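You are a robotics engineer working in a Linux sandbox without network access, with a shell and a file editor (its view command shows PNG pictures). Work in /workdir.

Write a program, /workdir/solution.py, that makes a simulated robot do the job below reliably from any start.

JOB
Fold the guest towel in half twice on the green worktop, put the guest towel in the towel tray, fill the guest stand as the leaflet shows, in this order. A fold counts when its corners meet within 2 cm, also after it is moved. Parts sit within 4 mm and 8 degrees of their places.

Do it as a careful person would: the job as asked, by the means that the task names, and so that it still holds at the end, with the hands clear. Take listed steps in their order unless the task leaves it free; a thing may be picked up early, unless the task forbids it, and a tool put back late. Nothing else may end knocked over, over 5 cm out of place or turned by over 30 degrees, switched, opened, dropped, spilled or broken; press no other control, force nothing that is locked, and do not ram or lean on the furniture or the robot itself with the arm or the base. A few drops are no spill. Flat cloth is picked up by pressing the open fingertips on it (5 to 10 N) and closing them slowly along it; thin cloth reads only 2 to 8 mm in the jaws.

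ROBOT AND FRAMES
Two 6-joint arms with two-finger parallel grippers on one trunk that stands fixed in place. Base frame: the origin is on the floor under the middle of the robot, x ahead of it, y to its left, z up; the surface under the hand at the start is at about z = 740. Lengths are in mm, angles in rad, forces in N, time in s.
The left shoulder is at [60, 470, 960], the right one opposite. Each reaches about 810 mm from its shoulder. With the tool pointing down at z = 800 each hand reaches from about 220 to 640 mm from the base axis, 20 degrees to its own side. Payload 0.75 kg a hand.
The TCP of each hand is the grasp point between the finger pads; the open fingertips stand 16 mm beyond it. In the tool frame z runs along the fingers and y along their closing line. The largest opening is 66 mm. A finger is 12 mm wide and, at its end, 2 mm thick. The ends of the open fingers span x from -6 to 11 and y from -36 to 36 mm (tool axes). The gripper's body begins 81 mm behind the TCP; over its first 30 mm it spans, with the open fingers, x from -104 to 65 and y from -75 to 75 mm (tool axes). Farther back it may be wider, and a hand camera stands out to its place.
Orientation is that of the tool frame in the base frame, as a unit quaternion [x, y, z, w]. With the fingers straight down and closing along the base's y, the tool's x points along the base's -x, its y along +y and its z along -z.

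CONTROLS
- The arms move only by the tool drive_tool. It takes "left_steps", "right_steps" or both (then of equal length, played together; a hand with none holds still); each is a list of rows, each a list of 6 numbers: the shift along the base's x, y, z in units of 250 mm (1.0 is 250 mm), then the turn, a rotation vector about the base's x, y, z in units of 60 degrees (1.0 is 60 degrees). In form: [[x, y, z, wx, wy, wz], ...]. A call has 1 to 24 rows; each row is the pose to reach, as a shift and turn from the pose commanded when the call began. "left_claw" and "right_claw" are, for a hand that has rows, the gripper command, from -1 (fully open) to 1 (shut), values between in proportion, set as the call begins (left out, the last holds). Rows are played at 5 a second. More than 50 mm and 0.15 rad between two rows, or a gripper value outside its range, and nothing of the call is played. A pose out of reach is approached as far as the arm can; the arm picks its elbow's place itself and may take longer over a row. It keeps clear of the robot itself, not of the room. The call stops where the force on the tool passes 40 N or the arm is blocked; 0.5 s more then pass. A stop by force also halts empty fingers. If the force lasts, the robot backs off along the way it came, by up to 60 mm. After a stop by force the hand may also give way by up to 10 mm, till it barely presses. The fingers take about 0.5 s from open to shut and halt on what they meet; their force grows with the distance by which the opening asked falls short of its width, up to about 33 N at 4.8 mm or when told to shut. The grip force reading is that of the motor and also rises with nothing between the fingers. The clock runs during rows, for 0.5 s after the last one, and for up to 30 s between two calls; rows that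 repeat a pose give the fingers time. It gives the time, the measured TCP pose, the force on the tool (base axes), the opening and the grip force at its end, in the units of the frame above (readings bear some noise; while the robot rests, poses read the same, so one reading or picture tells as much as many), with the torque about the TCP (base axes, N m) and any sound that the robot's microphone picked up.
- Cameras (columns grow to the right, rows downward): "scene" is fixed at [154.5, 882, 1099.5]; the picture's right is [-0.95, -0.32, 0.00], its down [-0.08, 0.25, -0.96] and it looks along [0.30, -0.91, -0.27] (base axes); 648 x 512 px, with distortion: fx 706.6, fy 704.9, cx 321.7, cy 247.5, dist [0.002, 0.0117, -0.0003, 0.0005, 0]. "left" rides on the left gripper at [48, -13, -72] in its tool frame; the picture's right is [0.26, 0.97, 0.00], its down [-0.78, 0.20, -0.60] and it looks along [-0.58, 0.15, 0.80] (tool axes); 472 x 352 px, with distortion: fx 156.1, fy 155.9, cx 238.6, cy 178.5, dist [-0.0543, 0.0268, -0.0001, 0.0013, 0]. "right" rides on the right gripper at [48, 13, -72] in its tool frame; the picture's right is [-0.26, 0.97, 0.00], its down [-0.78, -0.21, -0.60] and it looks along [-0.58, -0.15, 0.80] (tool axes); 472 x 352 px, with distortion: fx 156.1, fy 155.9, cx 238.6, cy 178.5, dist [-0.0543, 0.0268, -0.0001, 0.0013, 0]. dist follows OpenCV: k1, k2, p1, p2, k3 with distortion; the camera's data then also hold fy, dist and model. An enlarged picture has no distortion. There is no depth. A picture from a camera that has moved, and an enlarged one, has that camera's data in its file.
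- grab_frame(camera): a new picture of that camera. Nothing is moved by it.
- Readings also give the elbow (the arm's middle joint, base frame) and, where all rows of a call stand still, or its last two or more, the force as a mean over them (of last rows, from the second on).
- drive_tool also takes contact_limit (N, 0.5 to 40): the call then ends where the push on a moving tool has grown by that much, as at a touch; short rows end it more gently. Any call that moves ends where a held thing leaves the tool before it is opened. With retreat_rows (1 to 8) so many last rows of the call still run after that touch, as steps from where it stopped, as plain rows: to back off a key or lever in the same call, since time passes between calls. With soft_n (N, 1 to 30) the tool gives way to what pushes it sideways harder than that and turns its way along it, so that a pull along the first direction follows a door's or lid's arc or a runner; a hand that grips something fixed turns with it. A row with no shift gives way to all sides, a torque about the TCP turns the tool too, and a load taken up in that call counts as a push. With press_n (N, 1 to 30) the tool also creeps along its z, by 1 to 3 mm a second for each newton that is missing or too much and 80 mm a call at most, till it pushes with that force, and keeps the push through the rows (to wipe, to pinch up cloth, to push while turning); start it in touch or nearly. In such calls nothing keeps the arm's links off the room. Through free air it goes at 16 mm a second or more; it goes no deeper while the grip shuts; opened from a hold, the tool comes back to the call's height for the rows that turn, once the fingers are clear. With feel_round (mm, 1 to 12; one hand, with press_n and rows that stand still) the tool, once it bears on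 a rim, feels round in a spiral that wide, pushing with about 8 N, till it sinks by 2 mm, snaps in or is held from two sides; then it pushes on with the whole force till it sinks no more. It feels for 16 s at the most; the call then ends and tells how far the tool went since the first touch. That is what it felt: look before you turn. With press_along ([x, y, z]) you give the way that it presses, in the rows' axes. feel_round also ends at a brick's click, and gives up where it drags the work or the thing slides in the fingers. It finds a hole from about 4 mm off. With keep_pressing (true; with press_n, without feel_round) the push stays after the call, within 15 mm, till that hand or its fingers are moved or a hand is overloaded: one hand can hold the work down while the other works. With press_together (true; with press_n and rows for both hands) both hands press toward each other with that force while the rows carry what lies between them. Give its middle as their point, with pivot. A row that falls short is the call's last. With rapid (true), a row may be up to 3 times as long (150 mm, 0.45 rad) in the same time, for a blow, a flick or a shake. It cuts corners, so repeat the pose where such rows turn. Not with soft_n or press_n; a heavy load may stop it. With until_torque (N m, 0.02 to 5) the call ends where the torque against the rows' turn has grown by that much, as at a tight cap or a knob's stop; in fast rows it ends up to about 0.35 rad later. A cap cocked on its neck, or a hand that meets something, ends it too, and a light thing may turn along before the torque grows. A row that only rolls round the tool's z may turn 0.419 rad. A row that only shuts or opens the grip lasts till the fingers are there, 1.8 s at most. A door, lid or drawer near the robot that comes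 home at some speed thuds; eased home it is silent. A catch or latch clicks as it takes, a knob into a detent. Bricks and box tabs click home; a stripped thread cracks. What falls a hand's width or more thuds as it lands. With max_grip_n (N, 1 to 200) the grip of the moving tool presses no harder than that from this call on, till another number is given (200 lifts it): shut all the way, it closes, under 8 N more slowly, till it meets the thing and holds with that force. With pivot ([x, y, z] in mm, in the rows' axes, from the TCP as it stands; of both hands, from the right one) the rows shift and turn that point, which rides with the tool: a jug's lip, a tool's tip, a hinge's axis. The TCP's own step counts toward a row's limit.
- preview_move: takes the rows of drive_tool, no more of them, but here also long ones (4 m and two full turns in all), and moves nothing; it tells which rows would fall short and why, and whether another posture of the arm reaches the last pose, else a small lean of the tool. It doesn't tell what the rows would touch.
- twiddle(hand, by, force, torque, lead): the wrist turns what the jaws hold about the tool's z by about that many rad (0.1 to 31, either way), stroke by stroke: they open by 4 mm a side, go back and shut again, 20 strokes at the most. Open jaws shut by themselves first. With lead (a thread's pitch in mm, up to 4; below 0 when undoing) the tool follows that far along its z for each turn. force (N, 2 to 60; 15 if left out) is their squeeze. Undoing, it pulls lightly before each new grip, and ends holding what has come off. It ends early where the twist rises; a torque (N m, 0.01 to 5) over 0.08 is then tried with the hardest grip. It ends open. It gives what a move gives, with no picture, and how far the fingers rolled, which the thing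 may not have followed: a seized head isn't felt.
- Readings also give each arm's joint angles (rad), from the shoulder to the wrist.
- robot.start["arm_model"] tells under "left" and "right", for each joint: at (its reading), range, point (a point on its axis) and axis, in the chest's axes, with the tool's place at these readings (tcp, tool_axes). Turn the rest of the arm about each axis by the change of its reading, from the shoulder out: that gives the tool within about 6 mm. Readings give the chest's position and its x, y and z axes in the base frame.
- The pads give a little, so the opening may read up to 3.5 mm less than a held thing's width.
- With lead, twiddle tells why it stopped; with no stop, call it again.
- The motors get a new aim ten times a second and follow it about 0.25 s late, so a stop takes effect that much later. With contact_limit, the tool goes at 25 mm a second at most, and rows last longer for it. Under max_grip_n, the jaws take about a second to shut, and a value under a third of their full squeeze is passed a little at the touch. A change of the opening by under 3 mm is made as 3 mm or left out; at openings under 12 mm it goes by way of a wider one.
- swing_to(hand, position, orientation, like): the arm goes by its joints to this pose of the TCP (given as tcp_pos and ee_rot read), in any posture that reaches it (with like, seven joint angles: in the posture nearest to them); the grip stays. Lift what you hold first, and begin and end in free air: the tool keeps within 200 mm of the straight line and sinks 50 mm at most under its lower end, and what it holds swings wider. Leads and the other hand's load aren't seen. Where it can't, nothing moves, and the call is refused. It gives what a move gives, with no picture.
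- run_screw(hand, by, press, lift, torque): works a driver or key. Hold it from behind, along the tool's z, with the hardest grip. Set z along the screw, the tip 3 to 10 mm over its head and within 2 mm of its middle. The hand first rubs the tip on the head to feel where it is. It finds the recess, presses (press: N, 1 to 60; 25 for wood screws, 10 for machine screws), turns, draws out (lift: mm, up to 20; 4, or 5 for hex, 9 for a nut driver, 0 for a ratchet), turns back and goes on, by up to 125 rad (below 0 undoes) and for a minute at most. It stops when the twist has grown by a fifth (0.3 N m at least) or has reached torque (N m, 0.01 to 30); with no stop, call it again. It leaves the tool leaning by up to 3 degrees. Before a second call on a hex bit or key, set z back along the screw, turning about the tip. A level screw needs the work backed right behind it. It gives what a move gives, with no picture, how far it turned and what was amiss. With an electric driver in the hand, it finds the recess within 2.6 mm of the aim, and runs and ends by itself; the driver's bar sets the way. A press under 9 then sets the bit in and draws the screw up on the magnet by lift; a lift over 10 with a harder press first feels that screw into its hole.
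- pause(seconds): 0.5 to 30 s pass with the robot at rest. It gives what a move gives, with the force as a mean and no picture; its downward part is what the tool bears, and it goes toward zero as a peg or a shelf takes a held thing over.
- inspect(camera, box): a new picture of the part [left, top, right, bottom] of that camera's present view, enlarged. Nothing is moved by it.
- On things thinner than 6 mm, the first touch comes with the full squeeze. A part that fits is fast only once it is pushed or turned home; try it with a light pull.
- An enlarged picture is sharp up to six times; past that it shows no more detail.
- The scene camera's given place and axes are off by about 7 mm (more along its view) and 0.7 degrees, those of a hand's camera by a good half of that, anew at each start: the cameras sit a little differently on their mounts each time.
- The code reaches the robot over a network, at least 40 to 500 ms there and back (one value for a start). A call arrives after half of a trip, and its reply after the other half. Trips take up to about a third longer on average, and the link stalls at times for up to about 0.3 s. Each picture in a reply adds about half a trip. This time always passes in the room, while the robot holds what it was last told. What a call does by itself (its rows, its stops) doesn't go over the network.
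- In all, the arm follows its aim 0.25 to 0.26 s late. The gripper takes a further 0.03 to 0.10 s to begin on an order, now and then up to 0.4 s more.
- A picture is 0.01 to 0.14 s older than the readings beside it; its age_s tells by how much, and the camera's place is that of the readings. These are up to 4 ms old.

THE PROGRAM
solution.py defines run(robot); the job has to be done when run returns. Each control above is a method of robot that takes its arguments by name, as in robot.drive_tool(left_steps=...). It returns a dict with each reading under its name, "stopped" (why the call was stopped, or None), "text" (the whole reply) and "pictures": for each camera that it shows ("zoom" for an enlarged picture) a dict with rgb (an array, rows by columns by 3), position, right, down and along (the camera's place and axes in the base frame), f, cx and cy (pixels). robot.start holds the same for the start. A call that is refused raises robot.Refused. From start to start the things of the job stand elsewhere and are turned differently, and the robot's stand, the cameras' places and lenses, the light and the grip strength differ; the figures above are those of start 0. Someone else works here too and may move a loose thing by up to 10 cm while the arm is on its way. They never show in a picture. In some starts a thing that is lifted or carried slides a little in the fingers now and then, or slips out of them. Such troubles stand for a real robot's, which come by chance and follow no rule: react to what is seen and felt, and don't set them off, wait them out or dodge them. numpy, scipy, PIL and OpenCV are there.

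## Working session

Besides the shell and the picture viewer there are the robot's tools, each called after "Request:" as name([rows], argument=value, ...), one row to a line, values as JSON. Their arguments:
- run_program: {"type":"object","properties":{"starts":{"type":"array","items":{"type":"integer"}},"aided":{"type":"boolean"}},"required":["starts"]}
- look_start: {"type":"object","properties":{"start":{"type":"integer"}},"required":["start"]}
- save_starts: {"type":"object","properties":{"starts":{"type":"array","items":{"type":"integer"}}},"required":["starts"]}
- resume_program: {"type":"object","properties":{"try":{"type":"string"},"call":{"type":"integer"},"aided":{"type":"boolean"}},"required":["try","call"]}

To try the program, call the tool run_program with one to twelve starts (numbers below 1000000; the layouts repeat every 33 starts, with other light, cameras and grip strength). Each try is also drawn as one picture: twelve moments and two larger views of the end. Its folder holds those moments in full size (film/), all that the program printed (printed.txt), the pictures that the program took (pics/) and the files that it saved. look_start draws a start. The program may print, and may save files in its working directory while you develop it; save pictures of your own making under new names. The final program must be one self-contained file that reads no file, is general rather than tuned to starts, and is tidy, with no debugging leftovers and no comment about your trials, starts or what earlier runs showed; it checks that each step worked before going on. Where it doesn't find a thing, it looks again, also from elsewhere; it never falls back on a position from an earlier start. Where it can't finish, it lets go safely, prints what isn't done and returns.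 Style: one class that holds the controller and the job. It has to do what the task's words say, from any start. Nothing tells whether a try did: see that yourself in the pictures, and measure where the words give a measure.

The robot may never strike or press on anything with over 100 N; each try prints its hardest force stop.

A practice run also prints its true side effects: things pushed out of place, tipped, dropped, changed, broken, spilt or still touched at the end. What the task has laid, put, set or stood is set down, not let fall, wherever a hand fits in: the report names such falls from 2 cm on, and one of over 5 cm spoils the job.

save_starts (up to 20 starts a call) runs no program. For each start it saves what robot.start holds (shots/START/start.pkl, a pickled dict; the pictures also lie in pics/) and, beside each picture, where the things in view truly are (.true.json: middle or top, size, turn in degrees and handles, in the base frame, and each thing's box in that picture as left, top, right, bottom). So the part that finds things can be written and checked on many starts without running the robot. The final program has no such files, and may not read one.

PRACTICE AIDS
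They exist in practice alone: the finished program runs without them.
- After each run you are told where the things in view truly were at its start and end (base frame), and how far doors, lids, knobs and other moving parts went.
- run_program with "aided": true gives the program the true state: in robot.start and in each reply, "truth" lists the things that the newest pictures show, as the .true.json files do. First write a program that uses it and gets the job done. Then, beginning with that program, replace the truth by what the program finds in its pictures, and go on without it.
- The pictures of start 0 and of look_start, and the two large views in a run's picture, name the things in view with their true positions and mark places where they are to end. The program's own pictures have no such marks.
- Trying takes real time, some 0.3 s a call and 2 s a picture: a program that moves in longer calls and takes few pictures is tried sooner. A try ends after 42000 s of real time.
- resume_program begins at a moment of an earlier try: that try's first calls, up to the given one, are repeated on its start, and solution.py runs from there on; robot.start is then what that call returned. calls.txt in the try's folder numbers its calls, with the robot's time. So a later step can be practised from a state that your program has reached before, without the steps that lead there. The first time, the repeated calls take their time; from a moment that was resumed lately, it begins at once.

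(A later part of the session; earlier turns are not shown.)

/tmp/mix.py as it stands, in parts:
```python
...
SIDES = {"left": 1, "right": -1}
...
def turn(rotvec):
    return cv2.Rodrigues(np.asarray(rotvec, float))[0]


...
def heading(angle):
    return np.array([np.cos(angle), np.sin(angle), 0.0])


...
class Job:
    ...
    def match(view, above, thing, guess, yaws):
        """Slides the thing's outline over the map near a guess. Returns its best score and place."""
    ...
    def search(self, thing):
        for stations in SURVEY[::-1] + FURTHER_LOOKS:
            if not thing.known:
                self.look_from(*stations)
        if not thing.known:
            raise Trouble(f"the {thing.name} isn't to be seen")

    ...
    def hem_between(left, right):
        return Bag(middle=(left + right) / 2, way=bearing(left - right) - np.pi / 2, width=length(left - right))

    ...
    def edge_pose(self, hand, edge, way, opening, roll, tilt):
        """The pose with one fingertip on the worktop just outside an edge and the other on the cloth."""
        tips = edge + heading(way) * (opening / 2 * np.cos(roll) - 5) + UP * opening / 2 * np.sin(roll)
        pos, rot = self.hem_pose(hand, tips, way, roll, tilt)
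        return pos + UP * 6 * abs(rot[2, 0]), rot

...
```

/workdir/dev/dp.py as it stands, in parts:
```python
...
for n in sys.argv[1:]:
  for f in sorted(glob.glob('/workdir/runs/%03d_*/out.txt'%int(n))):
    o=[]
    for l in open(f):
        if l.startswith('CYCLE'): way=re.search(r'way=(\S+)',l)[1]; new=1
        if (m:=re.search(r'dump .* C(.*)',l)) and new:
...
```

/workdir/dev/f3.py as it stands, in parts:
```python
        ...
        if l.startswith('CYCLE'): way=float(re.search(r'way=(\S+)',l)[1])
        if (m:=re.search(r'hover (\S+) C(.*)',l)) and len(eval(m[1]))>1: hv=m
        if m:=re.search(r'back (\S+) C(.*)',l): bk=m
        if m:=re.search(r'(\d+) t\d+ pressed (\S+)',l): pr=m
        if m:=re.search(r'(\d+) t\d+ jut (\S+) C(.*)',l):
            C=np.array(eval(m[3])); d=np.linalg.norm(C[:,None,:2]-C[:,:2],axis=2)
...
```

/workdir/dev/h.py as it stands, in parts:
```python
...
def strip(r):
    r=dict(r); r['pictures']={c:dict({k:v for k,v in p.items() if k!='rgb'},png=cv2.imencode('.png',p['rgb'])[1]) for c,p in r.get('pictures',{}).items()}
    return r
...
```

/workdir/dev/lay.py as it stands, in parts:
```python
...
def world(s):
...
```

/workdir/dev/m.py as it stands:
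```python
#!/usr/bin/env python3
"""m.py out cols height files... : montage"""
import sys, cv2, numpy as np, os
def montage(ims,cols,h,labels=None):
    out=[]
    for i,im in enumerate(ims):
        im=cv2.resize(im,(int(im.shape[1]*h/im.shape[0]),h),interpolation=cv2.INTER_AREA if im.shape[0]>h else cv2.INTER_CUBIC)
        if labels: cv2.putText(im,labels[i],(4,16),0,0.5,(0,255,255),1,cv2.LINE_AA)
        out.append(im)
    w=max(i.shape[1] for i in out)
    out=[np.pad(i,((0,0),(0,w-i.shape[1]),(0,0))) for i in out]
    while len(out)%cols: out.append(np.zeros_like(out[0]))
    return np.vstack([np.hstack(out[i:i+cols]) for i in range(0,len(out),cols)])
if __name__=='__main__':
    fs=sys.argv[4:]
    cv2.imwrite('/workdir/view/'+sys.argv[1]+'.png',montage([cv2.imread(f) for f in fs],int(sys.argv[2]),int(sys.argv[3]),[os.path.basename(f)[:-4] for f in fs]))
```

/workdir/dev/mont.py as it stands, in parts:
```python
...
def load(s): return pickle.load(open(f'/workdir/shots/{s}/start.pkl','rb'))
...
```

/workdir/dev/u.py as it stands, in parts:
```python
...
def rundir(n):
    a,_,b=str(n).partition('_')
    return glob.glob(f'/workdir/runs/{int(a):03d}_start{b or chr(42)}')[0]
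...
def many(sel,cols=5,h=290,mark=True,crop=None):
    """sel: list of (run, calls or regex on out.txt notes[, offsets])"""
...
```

```bash
cd /workdir/dev; cat > f4.py <<'E'
from u import *
import re,glob,lay
S=lay.S; j=lay.world(1)
for n in sys.argv[1:]:
  for f in sorted(glob.glob('/workdir/runs/%03d_*/out.txt'%int(n))):
    for l in open(f):
        if l.startswith('CYCLE'): way=float(re.search(r'way=(\S+)',l)[1]); mid=np.array(eval(re.search(r'mid=(\S+)',l)[1]),float)
        if (m:=re.search(r'hover (\S+) C(.*)',l)) and len(eval(m[1]))>1: hv=m
        if m:=re.search(r'back (\S+) C(.*)',l): bk=m
        if ' pinched' in l: pin=l.split('pinched')[1].strip()
        if m:=re.search(r'(\d+) t\d+ pressed (\S+)',l): pr=m
        if m:=re.search(r'(\d+) t\d+ jut (\S+) C(.*)',l):
            C=np.array(eval(m[3])); d=np.linalg.norm(C[:,None,:2]-C[:,:2],axis=2)
            if d.max()>150: continue
            o=np.argsort(C[:,2]); C=C[o]; kc=eval(bk[1])[0]
            if kc is None: continue
            B=S.turn(S.UP*way); L,R=[mid+B@np.r_[c,0] for c in eval(hv[1])]; hem=j.hem_between(L,R); r=[]
            for (h,s),t in zip(S.SIDES.items(),(.45,.2)):
                p,rot=j.edge_pose(h,hem.middle+s*S.heading(hem.way+np.pi/2)*(hem.width/2-22),hem.way,44,.3,t); r.append('%.2f'%abs(rot[2,1]))
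            print(f.split('/')[3][1:].replace('start','').ljust(6),m[1].rjust(4),*r,R[:2].round(),'pr',eval(pr[2])[1][2],'over',kc[1]-C[2,1],kc[1]-C[3,1],pin)
E
python3 f4.py 67 69 70 | sort -k4,4
```

```text
70_141  580 0.30 0.01 [301. 129.] pr -0.5 over 4 -9 l10{} r9.8{0:[20,5,10],3:[9,2,-5]}
70_141  193 0.30 0.06 [312. 117.] pr -4.5 over 18 8 l9.8{} r6.3{0:[17,-0,8],3:[2,-3,-11]}
69_121 1298 0.30 0.14 [306.  80.] pr -3.8 over 10 4 l9.1{} r6.7{1:[8,-2,-12],2:[18,2,10]}
69_121 1615 0.30 0.16 [308.  74.] pr -3.6 over 0 -11 l8.6{} r4.8{0:[23,0,-2],3:[14,0,10]}
70_141  432 0.30 0.17 [305.  92.] pr -3.6 over 14 4 l10{} r5.9{1:[15,-1,10],2:[8,-2,-14]}
69_121  222 0.30 0.18 [293.  70.] pr -3.0 over 16 2 l9.6{} r6.7{0:[17,2,9],3:[10,-1,-14]}
69_121  796 0.30 0.19 [307.  68.] pr -2.9 over 16 3 l5.3{} r5.5{1:[8,-2,-13],2:[18,1,10]}
69_121  635 0.30 0.21 [296.  66.] pr -2.8 over 13 6 l7.0{} r6.7{0:[14,-4,-8],3:[20,4,15]}
70_154  384 0.30 0.24 [298.  63.] pr -0.9 over -5 -12 l9.7{} r5.7{1:[14,-5,-4],2:[12,-3,4]}
70_154  218 0.30 0.28 [290.  59.] pr 1.9 over 9 -4 l7.1{} r6.7{0:[18,1,15],3:[10,-2,-9]}
67_52   386 0.30 0.30 [290. -56.] pr 0.4 over -4 -7 l8.1{} r4.0{1:[10,-0,8],2:[14,-3,-2]}
67_52   694 0.30 0.30 [285. -49.] pr 0 over 6 3 l9.3{} r4.3{1:[19,-1,4],2:[21,-7,-2]}
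67_57   279 0.30 0.30 [304.   9.] pr -0.6 over -4 -17 l7.6{} r4.0{0:[18,3,12],3:[15,-1,-1]}
67_57   574 0.30 0.30 [315.  12.] pr 0.4 over -6 -20 l7.5{} r5.3{0:[15,-2,-0],3:[20,6,10]}
67_59   249 0.30 0.30 [335.  22.] pr -1.4 over 2 -13 l4.2{} r4.2{0:[20,-2,10],3:[13,-2,-4]}
67_59   477 0.30 0.30 [342.  28.] pr -0.6 over -5 -9 l9.4{} r5.9{1:[17,3,13],2:[15,-4,-4]}
67_62   281 0.30 0.30 [290. -19.] pr 1.4 over -4 -14 l9.7{} r5.3{0:[18,3,12],3:[18,1,-0]}
67_62   565 0.30 0.30 [294. -14.] pr 1.8 over -3 -6 l6.7{} r4.3{0:[14,-2,-2],3:[12,2,5]}
67_65   310 0.30 0.30 [304. -32.] pr 0.5 over 2 -9 l10{} r4.0{0:[18,8,10],3:[22,-2,1]}
69_100  263 0.30 0.30 [ 276. -103.] pr 0.1 over -3 -16 l9.2{} r4.2{0:[18,1,11],3:[12,0,-1]}
69_105  483 0.30 0.30 [286.   4.] pr -1.4 over -3 -9 l9.3{} r4.3{1:[12,1,0],2:[14,-3,-3]}
69_109  269 0.30 0.30 [310. -31.] pr -0.9 over -1 -12 l9.0{} r4.4{0:[17,0,11],3:[17,-1,-1]}
69_117  269 0.30 0.30 [280.  -1.] pr 1.6 over 16 4 l9.5{} r6.7{0:[17,1,14],3:[14,-2,-12]}
69_117  419 0.30 0.30 [285.  -5.] pr 1 over 14 9 l6.6{} r4.3{1:[13,0,-0],2:[12,-4,-2]}
69_117  862 0.30 0.30 [284.  -2.] pr 1.4 over 3 -7 l9.5{} r4.2{1:[13,1,17],2:[16,-4,-2]}
69_117 1068 0.30 0.30 [285. -13.] pr 1.5 over 16 0 l9.5{} r8.1{0:[12,0,6],3:[8,1,3]}
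69_117 1215 0.30 0.30 [ 289. -115.] pr 1 over -7 -19 l7.5{} r5.0{1:[18,4,10],2:[14,-5,2]}
69_118  243 0.30 0.30 [282. -65.] pr 0.4 over 5 -10 l9.7{} r6.5{0:[12,-2,4],3:[4,-4,-1]}
69_127  228 0.30 0.30 [295. -84.] pr 0.7 over 6 -8 l9.4{} r4.2{0:[18,1,11],3:[13,-0,-1]}
69_127  455 0.30 0.30 [314. -99.] pr -0.4 over -2 -11 l9.8{} r4.3{0:[15,-4,-0],3:[17,2,6]}
69_127  975 0.30 0.30 [301. -82.] pr -0.6 over -2 -8 l9.8{} r4.3{0:[14,-3,-3],3:[12,1,3]}
69_131  270 0.30 0.30 [300. -23.] pr -0.9 over 18 5 l4.8{} r6.6{0:[19,2,9],3:[8,-3,-12]}
69_131  772 0.30 0.30 [310. -15.] pr -0.8 over -3 -10 l4.2{} r4.2{1:[19,-4,-1],2:[19,0,5]}
70_148  323 0.30 0.30 [279.  41.] pr -1 over 1 -10 l6.4{} r4.3{1:[7,-1,-6],2:[13,1,-0]}
70_150  348 0.30 0.30 [279. -74.] pr 1.8 over 7 -8 l4.0{} r4.9{0:[20,-0,15],3:[18,2,2]}
70_151  240 0.30 0.30 [275. -50.] pr 0.9 over 4 -13 l9.0{} r4.1{0:[17,-1,11],3:[9,-1,-2]}
70_160  248 0.30 0.30 [286. -95.] pr -0.5 over -1 -6 l9.0{} r4.3{0:[16,3,-0],3:[18,-1,-4]}
```

```bash
cd /workdir/dev; cat bm.py lay.py; grep -h ' sheet ' ../runs/0{67,69,70}_*/out.txt | grep 'jut=' | python3 -c "
import sys,re,numpy as np
A=[]
for l in sys.stdin:
    C=np.array(eval(l.split(' C')[1])); A.append(np.r_[C[C[:,1]>0].mean(0)[:2],C[C[:,1]<0].mean(0)[:2]])
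A=np.array(A); print(len(A),np.percentile(A,[0,10,50,90,100],axis=0).round())"
```

```text
import snap as SN,numpy as np,sys,cv2
ims=[]
for run in sys.argv[1:]:
    j,S=SN.offline(run,30); globals().update({k:v for k,v in vars(S).items() if k[0]!='_' and k!='run'})
    P=np.dstack([MAP_POINTS,np.full(MAP_SHAPE,745.)]); im=np.zeros((*MAP_SHAPE,3),np.uint8); im[j.ground.margin>0]=(90,140,90); im[j.clearance(P,PARTS+['towel'])<=0]=(200,200,200)
    b=j.choose_bench(); print(fmt(b)); c=lambda p:to_cells(p)[...,::-1].astype(np.int32)
    cv2.polylines(im,[c(b.middle+np.array([[-120,-150,0],[130,-150,0],[130,150,0],[-120,150,0]])@turn(UP*b.way).T)],True,(0,128,255))
    for h in HANDS:
        for r in(665,700): cv2.circle(im,tuple(map(int,c(j.arms[h].shoulder))),r//2,(255,0,0))
    ims.append(im[::-1,::-1][40:370,200:760])
cv2.imwrite('/workdir/view/a.png',np.hstack(ims))
"""bench and parking plans on all layouts from the truth"""
import ov,h,u,numpy as np,cv2,sys,pickle,time
import os; S=ov.load(os.environ.get('SOL','/workdir/solution.py')); ims=[]
def world(s):
    j=S.Job(h.Proxy(None,'29_14')); T=u.truth0(s)
    for n,t in j.things.items():
        tt=T.get(h.NAME.get(n,n))
        if tt: j.assume(t,S.Bag(pos=S.at(tt.get('centre',tt.get('top')),740),yaw=np.radians(tt['yaw'])),1)
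    P=lambda p:S.paint(S.MAP_SHAPE,[S.to_cells(p)[:,::-1]])
    w=T.get('green worktop') or dict(top=[602,-197],size=[1320,730],yaw=-90); top=P(u.rect(w['top'],w['size'],w['yaw'],740)); leaf=np.zeros(S.MAP_SHAPE,bool)
    l=T.get('leaflet'); c=l['centre'] if l else np.array(T['guest stand']['centre'])+[200,-100,0]
    leaf=(S.MAP_POINTS[...,0]>c[0]-65)&(abs(S.MAP_POINTS[...,1]-c[1])<150)
    t=T['guest towel']
    j.ground=S.Bag(margin=S.ndimage.distance_transform_edt(np.pad(top&~leaf,1))[1:-1,1:-1]*2,towel=P(np.array(t['corners']+t['own_corners'])),leaflet=S.ndimage.maximum_filter(np.cumsum(leaf,0)*4,(13,15)).clip(0,270))
    return j
if __name__=='__main__':
  for s in range(33):
    j=world(s); t0=time.time(); j.bench=j.choose_bench(); out=[]
    def bring(t,done,choose):
        for k in range(3):
            if done(): return
            p=choose()
            if p.merit<-10: out.append(t.name+' FAIL'); t.known=False; return
            j.assume(t,p.goal,1); out.append('%s%s%d%s'%(t.name[:3],p.hand[0].upper(),p.merit,'' if p.goal.pos[1]>j.bench.middle[1] else '*'))
    j.bring=bring; j.clear_bench(); print(s,S.fmt(j.bench),' '.join(out),'%.0fs'%(time.time()-t0))
40 [[ -96.  110.  -98. -161.]
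 [ -94.  133.  -91. -143.]
 [ -81.  143.  -82. -133.]
 [ -72.  152.  -72. -125.]
 [ -66.  178.  -14.  -98.]]
```

```bash
cd /workdir/dev; sed -n '/^163 /,/^CYCLE/p' ../runs/070_start148/out.txt | cut -c1-260 | head -12; cat jl.py; python3 jl.py 70_148:168:176 | cut -c1-250; echo; python3 jl.py 70_150:640:660 | cut -c1-200;  python3 jl.py 70_150:696:704 | cut -c1-200; sed -n '/PLAN.*cotton/,$p' ../runs/070_start150/out.txt | tail -62 | cut -c1-150
```

```text
163 t261 crown [[331,2.6],[172,3.0],[193,9.7]] C[[130,196,90],[7,95,6],[45,-244,7],[-57,-83,4]]
167 t269 pressed [[0.2,-0.5,1.3]]
169 t272 pinched  l0.9{0:[14,1,-11]} r4.1{1:[16,2,11]}
172 t282 edge  C[[-172,136,439],[-176,-101,424],[-140,-109,54],[-171,145,84]]
  STOP 173 row 6 (left hand): the force on the tool passed its limit at 40 
TROUBLE 173 Mishap: stopped in row 6 (left hand): the force on the tool passed its limit at 40 N (the readings are from after the stop); the commanded pose is now the measured one
CYCLE {} {mid=[428,-36,740] way=0.5 mer=24 roo=35}
from u import *
for r in sys.argv[1:]:
    r,a,b=r.split(':'); st,log=pickle.load(open(rundir(r)+'/log.pkl','rb'))
    for i in range(int(a),int(b)+1):
        l=log[i-1]
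        if l[0] in('grab_frame','inspect'): continue
        s=l[4]; print(i,*['%s%s q%s w%.0f'%(h[0],np.round(s[h+'_tcp_pos']).astype(int).tolist(),np.round(s[h+'_joint angles'],1)[[0,1,3,4,5,6]].tolist(),s[h+'_gripper_width']) for h in('left','right') if h+'_steps' in l[1] or l[1].get('hand')==h],(s.get('stopped') or '')[11:60],[t[t.index('(row'):][:90] for t in l[2]['text'].split('\n') if 'out of reach' in t and '(row' in t] or '')
168 r[407, 55, 761] q[1.0, 1.0, 1.0, -0.2, 0.8, 0.4] w5  
169 r[406, 52, 783] q[1.0, 1.0, 1.0, -0.2, 0.9, 0.4] w4  
170 l[371, 60, 1103] q[0.8, 0.2, 1.3, 0.4, 1.1, 1.1] w1 r[392, -109, 1016] q[0.6, 0.4, 1.3, 0.6, 1.4, -1.4] w4  
171 l[325, 21, 1250] q[1.0, 0.1, 1.1, 0.1, 1.0, 2.2] w1 r[390, -127, 1090] q[0.5, 0.3, 1.3, 0.8, 1.5, -1.5] w4  
172 l[220, 10, 1170] q[1.2, 0.2, 1.0, -0.0, 1.5, 2.4] w2 r[317, -193, 1179] q[0.7, 0.1, 1.1, 0.3, 1.9, -1.3] w4  
173 l[245, 18, 1130] q[1.2, 0.3, 1.0, 0.1, 1.5, 2.3] w1 r[336, -180, 1146] q[0.7, 0.1, 1.2, 0.3, 1.8, -1.3] w4 row 6 (left hand): the force on the tool passed i 
174 l[242, 20, 813] q[1.3, 0.8, 1.2, -0.2, 1.4, 2.5] w1 r[322, -186, 820] q[0.7, 0.3, 2.0, 0.5, 0.7, -1.7] w4  
175 l[240, 23, 811] q[1.3, 0.8, 1.2, -0.2, 1.4, 2.5] w66 r[319, -182, 820] q[0.7, 0.3, 2.0, 0.5, 0.7, -1.7] w66  
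176 l[298, 403, 1002] q[0.3, -0.4, 2.2, 0.0, 1.3, 0.3] w66 r[309, -426, 996] q[0.2, -0.4, 2.2, -0.0, 1.3, 0.1] w66  

641 l[543, 210, 806] q[0.4, 0.7, 1.6, 0.7, 0.6, -1.2] w61  
642 l[544, 211, 786] q[0.4, 0.7, 1.6, 0.7, 0.5, -1.3] w61  
643 l[544, 211, 780] q[0.4, 0.7, 1.6, 0.7, 0.5, -1.3] w61  
644 l[544, 210, 780] q[0.4, 0.7, 1.6, 0.7, 0.5, -1.3] w41  
645 l[516, -12, 878] q[0.8, 0.9, 0.9, 0.1, 0.9, -0.3] w41  
647 l[508, -11, 815] q[0.8, 0.9, 1.0, 0.2, 0.7, -0.3] w41  
649 l[511, -12, 880] q[0.8, 0.8, 0.9, 0.2, 0.8, -0.3] w41  
650 l[454, 220, 904] q[0.6, 0.3, 1.8, -0.0, 0.8, 0.0] w41  
652 l[444, 226, 796] q[0.6, 0.4, 2.1, -0.0, -0.0, 0.1] w41  
654 l[442, 226, 795] q[0.6, 0.4, 2.1, 0.0, -0.0, -0.0] w41  ["(row 1: the arm can't take that pose from this posture; short by 19.0 mm and 0.017 rad)"]
655 l[442, 226, 795] q[0.6, 0.4, 2.1, 0.0, 0.0, 0.0] w41  ["(row 1: the arm can't take that pose from this posture; short by 41.0 mm and 0.035 rad)"]
656 l[442, 226, 797] q[0.6, 0.4, 2.1, 0.0, 0.0, 0.0] w41  ["(row 1: the arm can't take that pose from this posture; short by 38.0 mm and 0.017 rad)"]
657 l[442, 226, 799] q[0.6, 0.4, 2.1, 0.0, 0.0, 0.0] w41  ["(row 1: the arm can't take that pose from this posture; short by 24.0 mm and 0.017 rad)"]
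658 l[443, 226, 800] q[0.6, 0.4, 2.1, 0.0, -0.0, 0.0] w41  ["(row 1: the arm can't take that pose from this posture; short by 40.0 mm and 0.017 rad)"]
659 l[443, 225, 802] q[0.6, 0.4, 2.1, 0.0, -0.0, -0.0] w41  ["(row 1: the arm can't take that pose from this posture; short by 33.0 mm and 0.017 rad)"]
660 l[443, 225, 804] q[0.6, 0.4, 2.1, 0.0, -0.0, -0.0] w41  ["(row 1: the arm can't take that pose from this posture; short by 28.0 mm and 0.017 rad)"]
697 l[512, -13, 815] q[0.8, 0.9, 1.0, 0.2, 0.7, -0.3] w41  
699 l[513, -12, 809] q[0.8, 1.0, 0.9, 0.2, 0.8, -0.3] w41  
700 l[514, -14, 810] q[0.8, 1.0, 0.9, 0.1, 0.8, -0.3] w41  
702 l[471, 28, 782] q[0.8, 1.2, 0.6, 0.1, 1.4, -0.2] w40 row 7 (left hand): the force on the tool passed i ['(row 6: joint 2 at its end (1 is at the shoulder); short by 31.0 mm and 0.14 rad)']
703 l[471, 28, 875] q[0.8, 0.9, 0.7, 0.1, 1.3, -0.2] w40  
704 l[375, 168, 899] q[0.8, 0.3, 1.8, -0.0, 0.9, 0.0] w40  
   put True [-1.7  0.1  0. ]
PLAN 956.3 tumbler left 13.9 0.33 stand False
   sunk -0.8
   put True [ 0.7 -1.2  0. ]
PLAN 986.3 cotton pot left 11.5 0.55 stand False
Trying again: the cotton pot has turned in the fingers
PLAN 1005.5 cotton pot left 14.0 0.28 None False
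Trying again: the cotton pot has turned in the fingers
TROUBLE 655 Mishap: a pose is out of reach
PLAN 1013.7 cotton pot left 12.4 0.56 None False
Trying again: a pose is out of reach
TROUBLE 658 Mishap: a pose is out of reach
PLAN 1016.3 cotton pot left 12.4 0.56 None False
Trying again: a pose is out of reach
PLAN 1019.7 cotton pot left 12.4 0.56 None False
   sunk 1.1
PLAN 1049.0 cotton pot left 11.6 0.55 stand False
  STOP 702 row 7 (left hand): the force on the tool passed its limit at 40 
Trying again: stopped in row 7 (left hand): the force on the tool passed its limit at 40 N (the readings are from after the stop); the commanded pose 
PLAN 1077.5 cotton pot left 13.2 0.17 None False
Trying again: the cotton pot has turned in the fingers
PLAN 1084.3 cotton pot left 10.8 -0.2 None False
   sunk -1.3
PLAN 1095.9 cotton pot left 11.6 0.55 stand False
Trying again: the cotton pot has been moved
PLAN 1100.0 cotton pot left 13.2 0.33 stand False
   sunk 2.2
   put True [ 0.5 -0.1  0. ]
PLAN 1126.7 tumbler cover left 14.1 0.33 tumbler False
   sunk 0.3
   put True [ 0.3 -1.7  0. ]
PLAN 1159.7 pot lid right 12.3 0.44 cotton pot False
   sunk 10.3
   sunk 10.3
   sunk 10.2
   sunk 9.6
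   sunk 10.3
   sunk 9.9
   sunk 9.6
   sunk 10.7
   sunk 9.5
Trying again: the pot lid has turned in the fingers
PLAN 1259.0 pot lid right 12.4 0.55 cotton pot False
   sunk 10.6
Trying again: the pot lid doesn't go into its place
PLAN 1271.5 pot lid right 12.7 0.55 None False
   sunk -0.1
PLAN 1284.7 pot lid left 13.5 0.33 cotton pot False
   sunk 9.1
   sunk 9.0
   sunk 9.4
   sunk 9.8
   sunk 9.1
   sunk 9.8
   sunk 9.4
   sunk 9.4
   sunk -0.8
   put True [ 0.2 -0.2  0. ]
FINAL 984 ['pot lid']
FINAL 986 []
The job is done.
[987 t1398 r3282] end
```

```bash
cd /workdir/dev; python3 - <<'E'
from u import *
st,log=pickle.load(open(rundir('70_148')+'/log.pkl','rb'))
for i in (171,172,173): s=log[i-1][4]; print(i,s['left_contact_force'],s['right_contact_force'],s['left_elbow'],s['left_wrist_torque'])
print(log[172][2]['text'][:500])
st,log=pickle.load(open(rundir('70_150')+'/log.pkl','rb'))
for i in (646,648,651,653,696,698,701,705,707):
    print(i,log[i-1][0],[(t.get('centre'),t.get('tilt')) for t in log[i-1][2].get('truth',[]) if t['name']=='cotton pot'])
many([('70_150',[646,648,651,696,698,701])],3,350)
E
for f in ../runs/0{69,70}_*/out.txt; do echo -n "${f:8:12} "; python3 - $f <<'E'
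import sys,re
o=[]
for l in open(sys.argv[1]):
    if l.startswith('PLAN') and 'None' not in l: m=re.match(r'PLAN \S+ (.*) (left|right) \S+ (\S+)',l); o.append([m[1].split()[-1][:3]+m[2][0].upper()+m[3][1:],0])
    elif l.startswith('PLAN'): o.append(['',0])
    elif 'sunk' in l: o[-1][1]+=1
print(' '.join('%s:%d'%tuple(a) for a in o if a[0] and (a[1]>1 or 'lid' in a[0])))
E
done
```

```text
171 [-6.4, 12.3, -18.0] [-1.2, 4.2, -3.8] [105.1, 397.9, 1254.0] [-0.37, -0.13, -0.12]
172 [0.1, 4.2, -14.2] [-5.7, 15.0, -9.1] [99.9, 353.1, 1240.0] [-0.6, -0.26, -0.27]
173 [-3.3, 8.2, -11.7] [12.8, 15.9, 8.8] [114.9, 343.0, 1233.1] [-0.46, -0.1, -0.12]
clock: 284.2
left_tcp_pos: [244.9, 17.9, 1130.2]
left_ee_rot: [-0.54, 0.826, -0.154, -0.052]
left_contact_force: [-3.3, 8.2, -11.7]
left_wrist_torque: [-0.46, -0.1, -0.12]
left_gripper_width: 1.2
left_gripper_force: 26.8
left_joint angles: [1.162, 0.272, 0.0, 1.007, 0.051, 1.541, 2.328]
left_elbow: [114.9, 343.0, 1233.1]
right_tcp_pos: [335.6, -180.1, 1145.5]
right_ee_rot: [0.834, -0.529, -0.134, -0.08]
right_contact_force: [12.8, 15.9, 8.8]
right_wrist_torque: [-0.02, -0.09, -0.07]
right_grippe
646 grab_frame [([518.0, -17.0, 858.0], 90)]
648 grab_frame [([511.0, -17.0, 796.0], 92)]
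651 grab_frame [([454.0, 219.0, 884.0], 76)]
653 grab_frame [([449.0, 222.0, 778.0], 94)]
696 grab_frame [([512.0, -17.0, 857.0], 90)]
698 grab_frame [([514.0, -15.0, 797.0], 91)]
701 grab_frame [([514.0, -16.0, 792.0], 87)]
705 grab_frame [([374.0, 168.0, 895.0], 64)]
707 grab_frame [([372.0, 173.0, 791.0], 38)]
069_start100 potL.33:2 lidL.33:1
069_start105 lidL.33:2
069_start109 minL.77:5 soaL.66:2 lidL.44:10 lidL.44:1
069_start117 tumL.33:2 lidR.44:1
069_start118 minL.33:2 potL.33:2 lidL.33:1
069_start121 
069_start127 minL.44:2 minL.77:3 lidL.33:4
069_start131 minL.66:2 soaL.33:2 lidL.33:1 lidL.12:1
070_start141 lidL.33:1 lidL.12:1
070_start148 lidL.33:9
070_start150 minR.66:5 lidR.44:9 lidR.55:1 lidL.33:9
070_start151 minL.66:2 lidL.33:1
070_start154 minL.33:2 soaL.11:2 lidL.33:1
070_start160 minL.33:2 minL.66:2 covL.33:2 lidL.33:10 lidL.33:1
```

View /workdir/view/a.png

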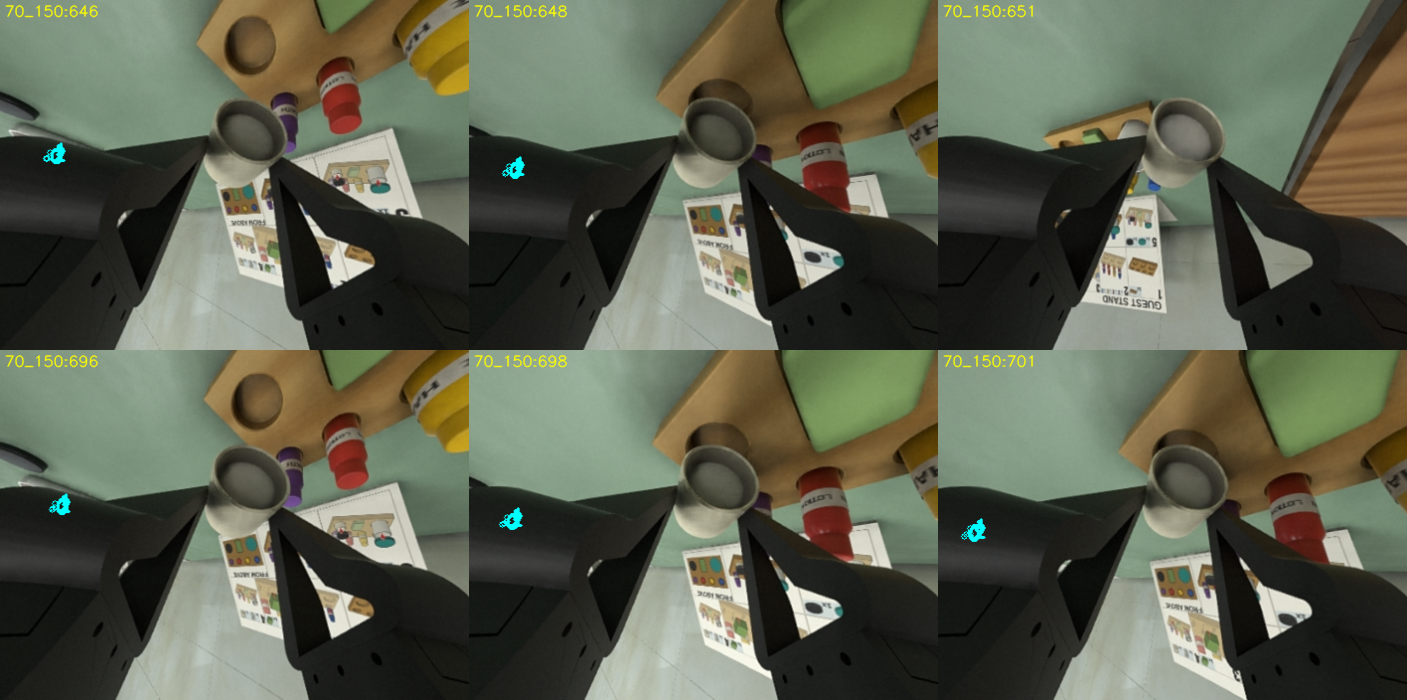

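```bash
cd /workdir; cat src/20_vision.py
```

```text
    # ------------------------------------------------------------------ pictures

    def picture(self, camera, box=None):
        if box is None:
            return self.develop(camera, self.call("grab_frame", camera=camera)["pictures"][camera])
        return self.develop(camera, self.call("inspect", camera=camera, box=[int(v) for v in box])["pictures"]["zoom"])

    def develop(self, camera, picture):
        """A picture without distortion, its colours named, with what places its camera."""
        focal = np.array([picture["f"], picture.get("fy", picture["f"])])
        view = Bag(camera=camera, focal=focal, centre=np.array([picture["cx"], picture["cy"]]), jitter=np.zeros(6),
                   told_pos=np.array(picture["position"], float), seen=set(),
                   told_rot=turn(rotvec(np.array([picture[axis] for axis in ("right", "down", "along")]))))
        rgb = picture["rgb"].astype(np.float32)
        if "dist" in picture:
            matrix = np.array([[focal[0], 0, view.centre[0]], [0, focal[1], view.centre[1]], [0, 0, 1]])
            rgb = cv2.undistort(rgb, matrix, np.array(picture["dist"], float))
        light = np.log(cv2.GaussianBlur(rgb, (0, 0), 0.8) + 3)
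        tone = np.dstack([light[..., 0] - light[..., 1], light[..., 2] - light[..., 1], light.mean(2)])
        green = self.worktop_green(view, tone)
        view.tone = tone - green
        view.labels = self.name_colours(view.tone)
        red, mid, blue = np.exp(light - np.r_[green[0], 0, green[1]] - green[2]).astype(np.float32).transpose(2, 0, 1)
        view.mix = np.dstack([red - mid, blue - mid, (red + mid + blue) / 3])
        view.lever = np.zeros((6, len(self.estimate)))
        if camera in HANDS:
            view.joints = self.joints(camera)
            view.pivot, view.tool, jac = self.chain(camera, view.joints)
            view.told_pos += view.tool @ self.arms[camera].mount
            view.lever[:, CAMERA_SLOTS[camera]] = self.error_model(view.tool, jac)
        else:
            view.pivot = view.told_pos
            view.lever[:, CAMERA_SLOTS[camera]] = np.eye(6)
        return self.aim(view)

    def aim(self, view, estimate=None):
        error = view.lever @ (self.estimate if estimate is None else estimate) + view.jitter
        spin = turn(error[3:])
        view.rot, view.pos = view.told_rot @ spin.T, view.pivot + error[:3] + spin @ (view.told_pos - view.pivot)
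        return view

    def worktop_green(self, view, tone):
        """The worktop's tone in this picture. At first it is the commonest one in front of the robot."""
        if view.camera not in self.green:
            told = Bag(pos=view.told_pos, rot=view.told_rot, focal=view.focal, centre=view.centre)
            grid = np.stack(np.meshgrid(np.arange(300, 620, 12.0), np.arange(-400, 400, 12.0), TABLE), -1)[:, :, 0]
            tones = sample(tone, project(told, grid)).reshape(-1, 3)
            tones = tones[tones[:, 2] > 3.9]
            self.green[view.camera] = tones[(length(tones[:, None, :2] - tones[:, :2]) < 0.04).sum(1).argmax()]
        tones, green = tone[::3, ::3].reshape(-1, 3), self.green[view.camera]
        for reach in (0.7, 0.5, 0.5):
            alike = (np.abs(tones - green) < (0.05, 0.05, reach)).all(1)
            if alike.mean() > 0.04:
                green = np.median(tones[alike], 0)
        return green

    @staticmethod
    def name_colours(tone):
        hue = tone[..., :2]
        gaps = []
        for first, last in np.array(list(COLOURS.values()), np.float32):
            along = np.clip((hue - first) @ (last - first) / ((last - first) ** 2).sum(), 0, 1)
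            gaps.append(((hue - first - along[..., None] * (last - first)) ** 2).sum(-1))
        labels = np.argmin(gaps, 0).astype(np.uint8)
        limit = np.select([labels == LABEL["pale"], labels == LABEL["green"]], [-0.42, -0.95], -1.5)
        dark = tone[..., 2] < limit
        labels[dark] = LABEL["dark"]
        patches, _ = ndimage.label(cv2.morphologyEx(dark.astype(np.uint8), cv2.MORPH_OPEN, np.ones((4, 4))))
        rim = np.unique(np.r_[patches[1], patches[-2], patches[:, 1], patches[:, -2]])
        labels[grow(np.isin(patches, rim[rim > 0]), 1.5)] = LABEL["hidden"]
        return labels

    @staticmethod
    def from_above(view, z=TABLE):
        """The picture's colour labels on the map, as if all lay at height z."""
        ground = np.c_[view.rot[:, :2] * CELL, view.rot @ (at(MAP_CORNER, z) - view.pos)]
        seen = np.indices(MAP_SHAPE).transpose(1, 2, 0) @ ground[:, :2].T + ground[:, 2]
        pixels = seen[..., :2] / np.maximum(seen[..., 2:], 1e-3) * view.focal + view.centre
        return sample(view.labels, np.clip(pixels, -9, 9000), outside=LABEL["hidden"])

    def find_mount(self, hand, sightings):
        """Where the hand's camera really sits, from the fingertips' corners at several openings."""
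        rays, offsets = [], []
        for view, opening in sightings:
            rot, pos = view.told_rot @ view.tool, (view.told_pos - view.pivot) @ view.tool
            told = Bag(rot=rot, pos=pos, focal=view.focal, centre=view.centre)
            rows, columns = np.nonzero(grow(view.labels == LABEL["hidden"], 3) & (view.tone[..., 2] < -0.75))
            pixels = np.c_[columns, rows]
            for side in (-1, 1):
                corner = np.array([6.0, side * (opening / 2 + 0.3), TIP])
                outward = np.array([-0.6 * side, -0.8])
                near = pixels[length(pixels - project(told, corner)) < 0.11 * view.focal[0]]
                if len(near):
                    pixel = near[np.argmax(near @ outward)] + 0.5 * outward
                    ray = unit(np.r_[(pixel - view.centre) / view.focal, 1.0] @ rot)
                    rays.append(np.eye(3) - np.outer(ray, ray))
                    offsets.append(rays[-1] @ (corner - pos))
        shift, trust = np.zeros(3), np.ones(len(rays))
        for scale in (4, 2, 1, 0.7, 0.7):
            shift = np.linalg.solve(np.tensordot(trust, rays, 1) + 0.003 * np.eye(3), trust @ offsets)
            trust = 1 / (1 + (length(rays @ shift - offsets) / scale) ** 2) ** 2
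        self.arms[hand].mount += shift
        for view, _ in sightings:
            view.told_pos += view.tool @ shift
        return trust.sum() > 0.55 * 2 * len(sightings)

    # ------------------------------------------------------------------ finding things

    @staticmethod
    def set_shape(thing, lying):
        """Takes the thing to stand upright, or to lie on its side with its top toward its own y."""
        form = THINGS[thing.name]
        thing.lying, thing.turns, thing.pieces, thing.pinch = lying, lying or "turns" in form, form["pieces"], form.get("pinch")
        if lying:
            radius = thing.pieces[0][:, 0].max()
            thing.pieces = [(piece - UP * thing.pinch[0]) @ turn([np.pi / 2, 0, 0]) + UP * radius for piece in thing.pieces]
            thing.pinch = (radius + 1, 6)
        thing.size = np.abs(np.vstack(thing.pieces)).max(0) + 0.4

    def place_of(self, thing, estimate=None):
        x, y, yaw = (self.estimate if estimate is None else estimate)[thing.slots]
        return np.array([x, y, thing.base]), turn(UP * yaw)

    def assume(self, thing, place, doubt):
        self.estimate[thing.slots] = *place.pos[:2], place.yaw
        self.spread[thing.slots], self.spread[:, thing.slots] = 0, 0
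        self.spread[thing.slots, thing.slots] = np.square([doubt, doubt, doubt / 40])
        thing.base, thing.known = place.pos[2], True

    @staticmethod
    def lose(thing):
        """Notes that a thing has to be looked for, and that a tall one may have fallen over."""
        thing.known, thing.base, thing.upset = False, TABLE, thing.lying or thing.size[2] > 60

    def reseat(self):
        """Takes the parts in the stand to be where the stand has them."""
        for thing in self.things.values():
            if thing.seated:
                self.assume(thing, self.seat_of(thing), 1.5)

    def shows(self, view, thing):
        """Whether the picture has the thing's colours where it is thought to be."""
        pos, rot = self.place_of(thing)
        labels = view.labels[paint(view.labels.shape, [project(view, pos + piece @ rot.T) for piece in thing.pieces])]
        own, alike = (np.isin(labels, [LABEL[name] for name in names]).sum()
                      for names in (thing.colours, thing.colours + thing.trim + thing.blends + thing.load))
        return min(own / 0.2, alike / 0.65) >= (labels != LABEL["hidden"]).sum() - 20

    @staticmethod
    def match(view, above, thing, guess, yaws):
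        """Slides the thing's outline over the map near a guess. Returns its best score and place."""
        def worth(*values):
            table = np.full(len(LABEL), values[0], np.float32)
            for names, value in zip((thing.trim + thing.blends + thing.load, thing.colours, ["green"], ["hidden"]), values[1:]):
                table[[LABEL[name] for name in names]] = value
            return table

        best = (-1.0, None)
        for yaw in yaws:
            shadows = [to_cells(on_level(view, project(view, at(guess, thing.base) + piece @ turn(UP * yaw).T), TABLE))
                       for piece in thing.pieces]
            low = np.vstack(shadows).min(0).astype(int) - 6
            size = np.vstack(shadows).max(0).astype(int) + 7 - low
            if size.max() > 260:
                break
            inside = paint(size, [(shadow - low)[:, ::-1] for shadow in shadows])
            around = grow(inside, 5) & ~grow(inside, 1)
            slack = 8 + size.max() // 5
            window = sample(above, (np.indices(size + 2 * slack).T + low - slack)[..., ::-1], outside=LABEL["hidden"]).T
            scores = sum(cv2.matchTemplate(table[window], (mask * share / mask.sum()).astype(np.float32), cv2.TM_CCORR)
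                         for table, mask, share in ((worth(-0.3, 0.5, 1, -1, 0), inside, 0.65),
                                                    (worth(0, -0.1, -1, 1, 0), around, 0.35)))
            cell = np.array(np.unravel_index(scores.argmax(), scores.shape))
            if scores.max() > best[0]:
                shrink = 1 - (thing.base + thing.size[2] / 2 - TABLE) / (view.pos[2] - TABLE)
                best = (scores.max(), np.r_[guess[:2] + (cell - slack) * CELL * shrink, yaw])
        return best

    def spot(self, view, above, thing):
        """The best match of a thing among the patches of its colour."""
        mask = np.isin(above, [LABEL[name] for name in thing.colours]).astype(np.uint8)
        mask = cv2.morphologyEx(mask, cv2.MORPH_OPEN, np.ones((3, 3)))
        _, _, stats, middles = cv2.connectedComponentsWithStats(mask)
        points = np.vstack(thing.pieces)
        width, depth, height = np.ptp(points, axis=0)
        best = (-1.0, None)
        for area, middle in zip(stats[1:, 4] * CELL ** 2, from_cells(middles[1:, ::-1])):
            rise = (thing.base + height / 2 - TABLE) / (view.pos[2] - TABLE)
            slope = length(middle - view.pos[:2]) / (view.pos[2] - TABLE)
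            expected = (width * depth + width * height * slope) / (1 - rise) ** 2
            if rise > 0.7 or slope > 3.5 or not 0.15 < area / expected < 2.5:
                continue
            guess = middle + (view.pos[:2] - middle) * rise
            found = self.match(view, above, thing, guess, np.arange(-np.pi, np.pi * thing.lying, 0.2) if thing.turns else [0.0])
            if found[0] > 0.3:
                yaws = found[1][2] + np.arange(-0.12, 0.13, 0.04) if thing.turns else np.zeros(1)
                yaws = np.r_[yaws, yaws + np.pi] if thing.lying else yaws
                best = max(best, self.match(view, above, thing, found[1], yaws), key=lambda pair: pair[0])
        return best

    def spot_either_way(self, view, above, thing):
        """Spots a thing and, if it may have fallen over, tells whether it stands or lies."""
        found = self.spot(view, above, thing)
        if thing.upset:
            self.set_shape(thing, not thing.lying)
            other = self.spot(view, above, thing)
            print("   either", len(self.robot.log), thing.name, thing.lying, "%.2f %.2f" % (other[0], found[0]), fmt(other[1]), fmt(found[1]))  # DEBUG
            if other[0] > max(found[0] + 0.05 * thing.known, 0.66):
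                thing.known = False
                return other
            self.set_shape(thing, not thing.lying)
        return found

    @staticmethod
    def edges(view, thing, pos, rot, reach, cover, lenience=0.0):
        """Searches across the thing's outline for its edges in the picture.

        Returns the outline's points in the thing's frame, their normals in the picture, the pixels of their
        edges, which of them are rims of pockets, and the share of the visible outline that was found.
        """
        pieces = thing.pieces
        if thing.seated and thing.seat[0] == "stand":
            pieces = [np.c_[piece[:, :2], np.maximum(piece[:, 2], STAND_TOP - POCKET_FLOOR)] for piece in pieces]
        hulls = [project(view, pos + piece @ rot.T) for piece in pieces]
        points, normals, pocket = [], [], []
        for i, piece in enumerate(pieces + thing.pockets):
            pixels = project(view, pos + piece @ rot.T)
            order = cv2.convexHull(pixels.astype(np.float32), returnPoints=False)[:, 0]
            order = np.r_[order, order[0]]
            sides = np.diff(pixels[order], axis=0)
            way = np.r_[0, np.cumsum(length(sides) + 1e-9)]
            stops = np.linspace(0, way[-1], int(np.clip(way[-1] / 3, 12, 40 if i else 90)), endpoint=False)
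            local = np.stack([np.interp(stops, way, column) for column in piece[order].T], 1)
            outward = unit(sides[np.searchsorted(way, stops, "right") - 1] @ [[0, -1], [1, 0]])
            if i < len(hulls) > 1:
                beside = project(view, pos + local @ rot.T) + outward
                clear = ~sample(paint(view.labels.shape, hulls[:i] + hulls[i + 1:]).astype(np.uint8), beside[None])[0]\
                    .astype(bool)
                local, outward = local[clear], outward[clear]
            points.append(local), normals.append(outward), pocket.append(np.full(len(local), i >= len(hulls)))
        points, normals, pocket = np.vstack(points), np.vstack(normals), np.concatenate(pocket)
        pixels = project(view, pos + points @ rot.T)
        steps = np.arange(-reach - 3, reach + 3.1, 0.5)
        lines = pixels[:, None] + steps[:, None] * normals[:, None]
        mix, labels = sample(view.mix, lines, True), sample(view.labels, lines, outside=LABEL["hidden"])
        blocked = labels == LABEL["hidden"]
        if cover is not None:
            blocked |= sample(cover.astype(np.uint8), lines) > 0
        own = np.isin(labels, [LABEL[name] for name in thing.colours + thing.trim])
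        alike = own | np.isin(labels, [LABEL[name] for name in thing.blends])
        change = (mix[:, 8:-4] - mix[:, 4:-8]) / (mix[..., 2].mean(1) + 0.05)[:, None, None]
        strength = np.where(pocket[:, None], 0.6 * change[..., 2], length(change * [1, 1, 0.35]))
        free = ~(blocked[:, :-12] | blocked[:, 6:-6] | blocked[:, 12:])
        peaks = (strength == ndimage.maximum_filter1d(strength, 3, axis=1)) & alike[:, 1:-11] & free
        peaks[:, [0, -1]] = False
        worth = strength * peaks * np.where(own[:, 11:-1] == pocket[:, None], 1, lenience)
        best = (worth * (1 - 0.5 * (steps[6:-6] / reach) ** 2)).argmax(1).clip(1, len(steps) - 14)
        before, peak, after = (strength[np.arange(len(best)), best + k] for k in (-1, 0, 1))
        found = worth[np.arange(len(best)), best] > 0.045
        offset = steps[6:-6][best] + 0.25 * (after - before) / np.maximum(2 * peak - before - after, 1e-6)
        return Bag(points=points[found], normals=normals[found], pocket=pocket[found],
                   pixels=(pixels + offset[:, None] * normals)[found],
                   share=found.sum() / max(free[:, len(steps) // 2 - 6].sum(), 1))

    @staticmethod
    def edge_misses(view, edges, pos, rot):
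        """How far the edges lie outside the outline in mm, and how that falls as its points shift."""
        points = pos + edges.points @ rot.T
        seen = (points - view.pos) @ view.rot.T
        scale = np.maximum(seen[:, 2], 5.0) / view.focal[0]
        misses = ((edges.pixels - project(view, points)) * edges.normals).sum(1) * scale
        slopes = np.c_[edges.normals, -(edges.normals * seen[:, :2]).sum(1) / np.maximum(seen[:, 2], 5.0)] @ view.rot
        return points, misses, slopes, np.hypot(0.35 * scale, 0.25)

    def study(self, view, search=()):
        """Fits the things' outlines in a picture, and so corrects their places and the camera's."""
        self.reseat()
        above = self.from_above(self.aim(view))
        size = len(self.estimate)
        prior = np.r_[self.estimate, np.zeros(6)]
        spread = np.zeros((size + 6, size + 6))
        spread[:size, :size] = self.spread
        spread[size:, size:] = np.diag(np.square([.3, .3, .3, .001, .001, .001])) * (view.camera in HANDS or 0.01)
        if view.camera in HANDS:
            arm, joints = self.arms[view.camera], CAMERA_SLOTS[view.camera][:6]
            if arm.looked_from is not None:
                spread[joints, joints] += 0.003 ** 2 * min(length(view.joints - arm.looked_from), 1.5)
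            arm.looked_from = view.joints
        spotted = self.spot_all(view, above, search)
        for name, place in spotted.items():
            thing = self.things[name]
            if not thing.known:
                prior[thing.slots] = place
                spread[thing.slots], spread[:, thing.slots] = 0, 0
                spread[thing.slots, thing.slots] = 50 ** 2, 50 ** 2, 0.3 ** 2
            elif thing.turns:
                place[2] = prior[thing.slots[2]] + wrap(place[2] - prior[thing.slots[2]], np.pi * (1 + thing.lying))
        things = [thing for thing in self.things.values() if thing.name in spotted or thing.known]
        state, jumps = prior.copy(), {name: 20.0 for name in spotted}
        for stage, reach in enumerate((3.5, 3.0, 2.0, 1.5)):
            places = {thing.name: self.place_of(thing, state) for thing in things}
            if stage == 0:
                places.update({name: (at(p, self.things[name].base), turn(UP * p[2])) for name, p in spotted.items()})
            found = self.all_edges(view, [t for t in things if stage > 1 or t.name in spotted], places, reach)
            for k in range(6 if stage == 0 else 3):
                state, after = self.adjust(view, found, state, prior, spread, jumps, 0 if stage + k < 4 else 1)
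        self.estimate, self.spread = state[:size], after[:size, :size]
        for name, edges in found.items():
            if edges.fit > 0.5:
                self.things[name].known = True
                view.seen.add(name)
        view.fitted = found  # DEBUG
        return view

    def spot_all(self, view, above, names):
        spotted = {}
        busy = [held.thing.name for held in self.held.values()]
        matches = {name: self.spot_either_way(view, above, self.things[name]) for name in names
                   if name not in busy and not self.things[name].seated}
        for name, (score, place) in sorted(matches.items(), key=lambda item: -item[1][0]):
            thing = self.things[name]
            near = place is not None and length(place[:2] - self.estimate[thing.slots[:2]]) < (130 if thing.load else 45)
            near = near and thing.turns * abs(wrap(place[2] - self.estimate[thing.slots[2]], np.pi)) < 0.45
            needed = 0.5 if near else 0.75 if thing.known else 0.66
            if score > needed and all(length(place[:2] - other[:2]) > 22 for other in spotted.values()):
                spotted[name] = place
        return spotted

    def all_edges(self, view, things, places, reach):
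        shadows = {name: [project(view, pos + piece @ rot.T) for piece in self.things[name].pieces]
                   for name, (pos, rot) in places.items() if (pos - view.pos) @ view.rot[2] > 60}
        found = {}
        for thing in things:
            if thing.name in shadows:
                pos, rot = places[thing.name]
                cover = paint(view.labels.shape, [shadow for name in shadows for shadow in shadows[name]
                                                  if name not in (thing.name, "stand", "tray")])
                pixel = view.focal[0] / length(pos - view.pos)
                edges = self.edges(view, thing, pos, rot, np.ceil(reach * np.clip(1.6 * pixel, 1, 3)), cover)
                if len(edges.points) >= 8 and edges.share > 0.4:
                    found[thing.name] = edges
        return found

    def adjust(self, view, found, state, prior, spread, jumps, strict):
        """One Gauss-Newton step. A thing that disagrees with the rest is taken to have been moved."""
        size = len(self.estimate)
        spread, lever = spread.copy(), np.c_[view.lever, np.eye(6)]
        information, pull = np.zeros_like(spread), np.zeros(size + 6)
        for name, edges in found.items():
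            thing = self.things[name]
            pos, rot = self.place_of(thing, state)
            points, misses, slopes, noise = self.edge_misses(view, edges, pos, rot)
            rows = -np.c_[slopes, np.cross(points - view.pivot - lever[:3] @ state, slopes)] @ lever
            rows[:, thing.slots] = np.c_[slopes[:, :2], np.cross(points - pos, slopes)[:, 2] * thing.turns]
            swell = np.c_[edges.pocket, ~edges.pocket] * noise[:, None]
            weights = min(1.0, (60 if thing.pockets else 14) / len(misses)) / noise ** 2
            if strict:
                close = 1 / (1 + ((misses - np.median(misses)) / noise / 2) ** 2) ** 2
                edges.fit = edges.share * (close > 0.25).mean()
                weights = weights * close
            weights = np.diag(weights) - (weights[:, None] * swell) @ np.linalg.solve(
                swell.T @ (weights[:, None] * swell) + np.eye(2) / 2, swell.T * weights)
            information += rows.T @ weights @ rows
            pull += rows.T @ weights @ (misses + rows @ (state - prior))
            spread[thing.slots, thing.slots] += jumps.setdefault(name, 2.0) ** 2 * np.array([1, 1, 4e-4])
        gain = np.linalg.inv(np.eye(size + 6) + information @ spread)
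        force = gain @ pull
        for name in found:
            jumps[name] = max(0.3 * jumps[name] ** 2 * length(force[self.things[name].slots] * [1, 1, 0.02]), 0.05)
        state = prior + spread @ force
        view.jitter = state[size:]
        self.aim(view, state[:size])
        after = spread @ gain
        return state, (after + after.T) / 2

    @staticmethod
    def held_pose(held, slip):
        """The part's pose in the tool frame, once it has slipped forward, sideways and up, and turned on the pads."""
        rot = turn([0, held.tilt + slip[3], 0]) @ np.diag([-1.0, 1.0, -1.0]) @ turn(UP * held.yaw)
        pinch = held.pinch + turn([0, held.tilt, 0]) @ (slip[:3] * [-1, 1, -1])
        return pinch - held.thing.pinch[0] * rot[:, 2], rot

    def fit_held(self, view, held):
        """Finds how the part sits between the fingers, and hides it in the picture."""
        inner = Bag(**{**vars(view), "pos": (view.told_pos - view.pivot) @ view.tool, "rot": view.told_rot @ view.tool})
        fingers = hand_shape(self.width(view.camera))[:FINGER_POINTS].reshape(2, -1, 3)
        cover = paint(view.labels.shape, [project(inner, finger[finger[:, 2] > -40]) for finger in fingers])
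        if held.thing.colours == ["dark"]:
            inner.labels = np.where(view.labels == LABEL["hidden"], LABEL["dark"], view.labels).astype(np.uint8)
        doubt, axes = np.array([0.8, 0.5, 2, 0.015, 0.25]), turn([0, held.tilt, 0]) * [-1, 1, -1]
        fits = []
        for slide, swing in box_points((0, -7, 7), (0, -0.2, 0.2, -0.45, 0.45), 0)[:, :2]:
            slip = held.slip + [0, 0, slide, swing, 0]
            for reach in (7, 4, 2):
                edges = self.edges(inner, held.thing, *self.held_pose(held, slip), reach, cover, 0.6)
                for scale in (reach, reach / 2):
                    pos, rot = self.held_pose(held, slip)
                    points, misses, slopes, noise = self.edge_misses(inner, edges, pos, rot)
                    swings = np.cross(points - pos - held.thing.pinch[0] * rot[:, 2], slopes)[:, 1]
                    rows, misses = np.c_[slopes @ axes, swings, np.ones(len(misses))], misses - slip[4]
                    close = 1 / (1 + (misses / noise / scale) ** 2) ** 2
                    weighted = rows.T * close / noise ** 2 * min(1, 20 / max(len(misses), 1))
                    firmness = 1 / (doubt ** 2 + 0.25 * slip ** 2)
                    slip = slip + np.linalg.solve(weighted @ rows + np.diag(firmness), weighted @ misses - slip * firmness)
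            jump = length((slip - held.slip)[:4] * [1, 1, 1, 40])
            fits.append((edges.share * np.sqrt(close).sum() / max(len(close), 12) - 0.005 * jump, slip, edges))
        score, slip, edges = max(fits, key=lambda fit: fit[0])
        held.debug = (slip, len(edges.points), edges.share, score, edges.pixels, inner, cover)  # DEBUG
        if score > (0.58 if held.thing.glossy else 0.25):
            held.slip = slip
            held.pos, held.rot = self.held_pose(held, slip)
        outline = [project(inner, held.pos + piece @ held.rot.T) for piece in held.thing.pieces]
        view.labels[grow(paint(view.labels.shape, outline), 2)] = LABEL["hidden"]

    def look(self, hand, search=()):
        view = self.picture(hand)
        if hand in self.held:
            self.fit_held(view, self.held[hand])
        return self.study(view, search)
```

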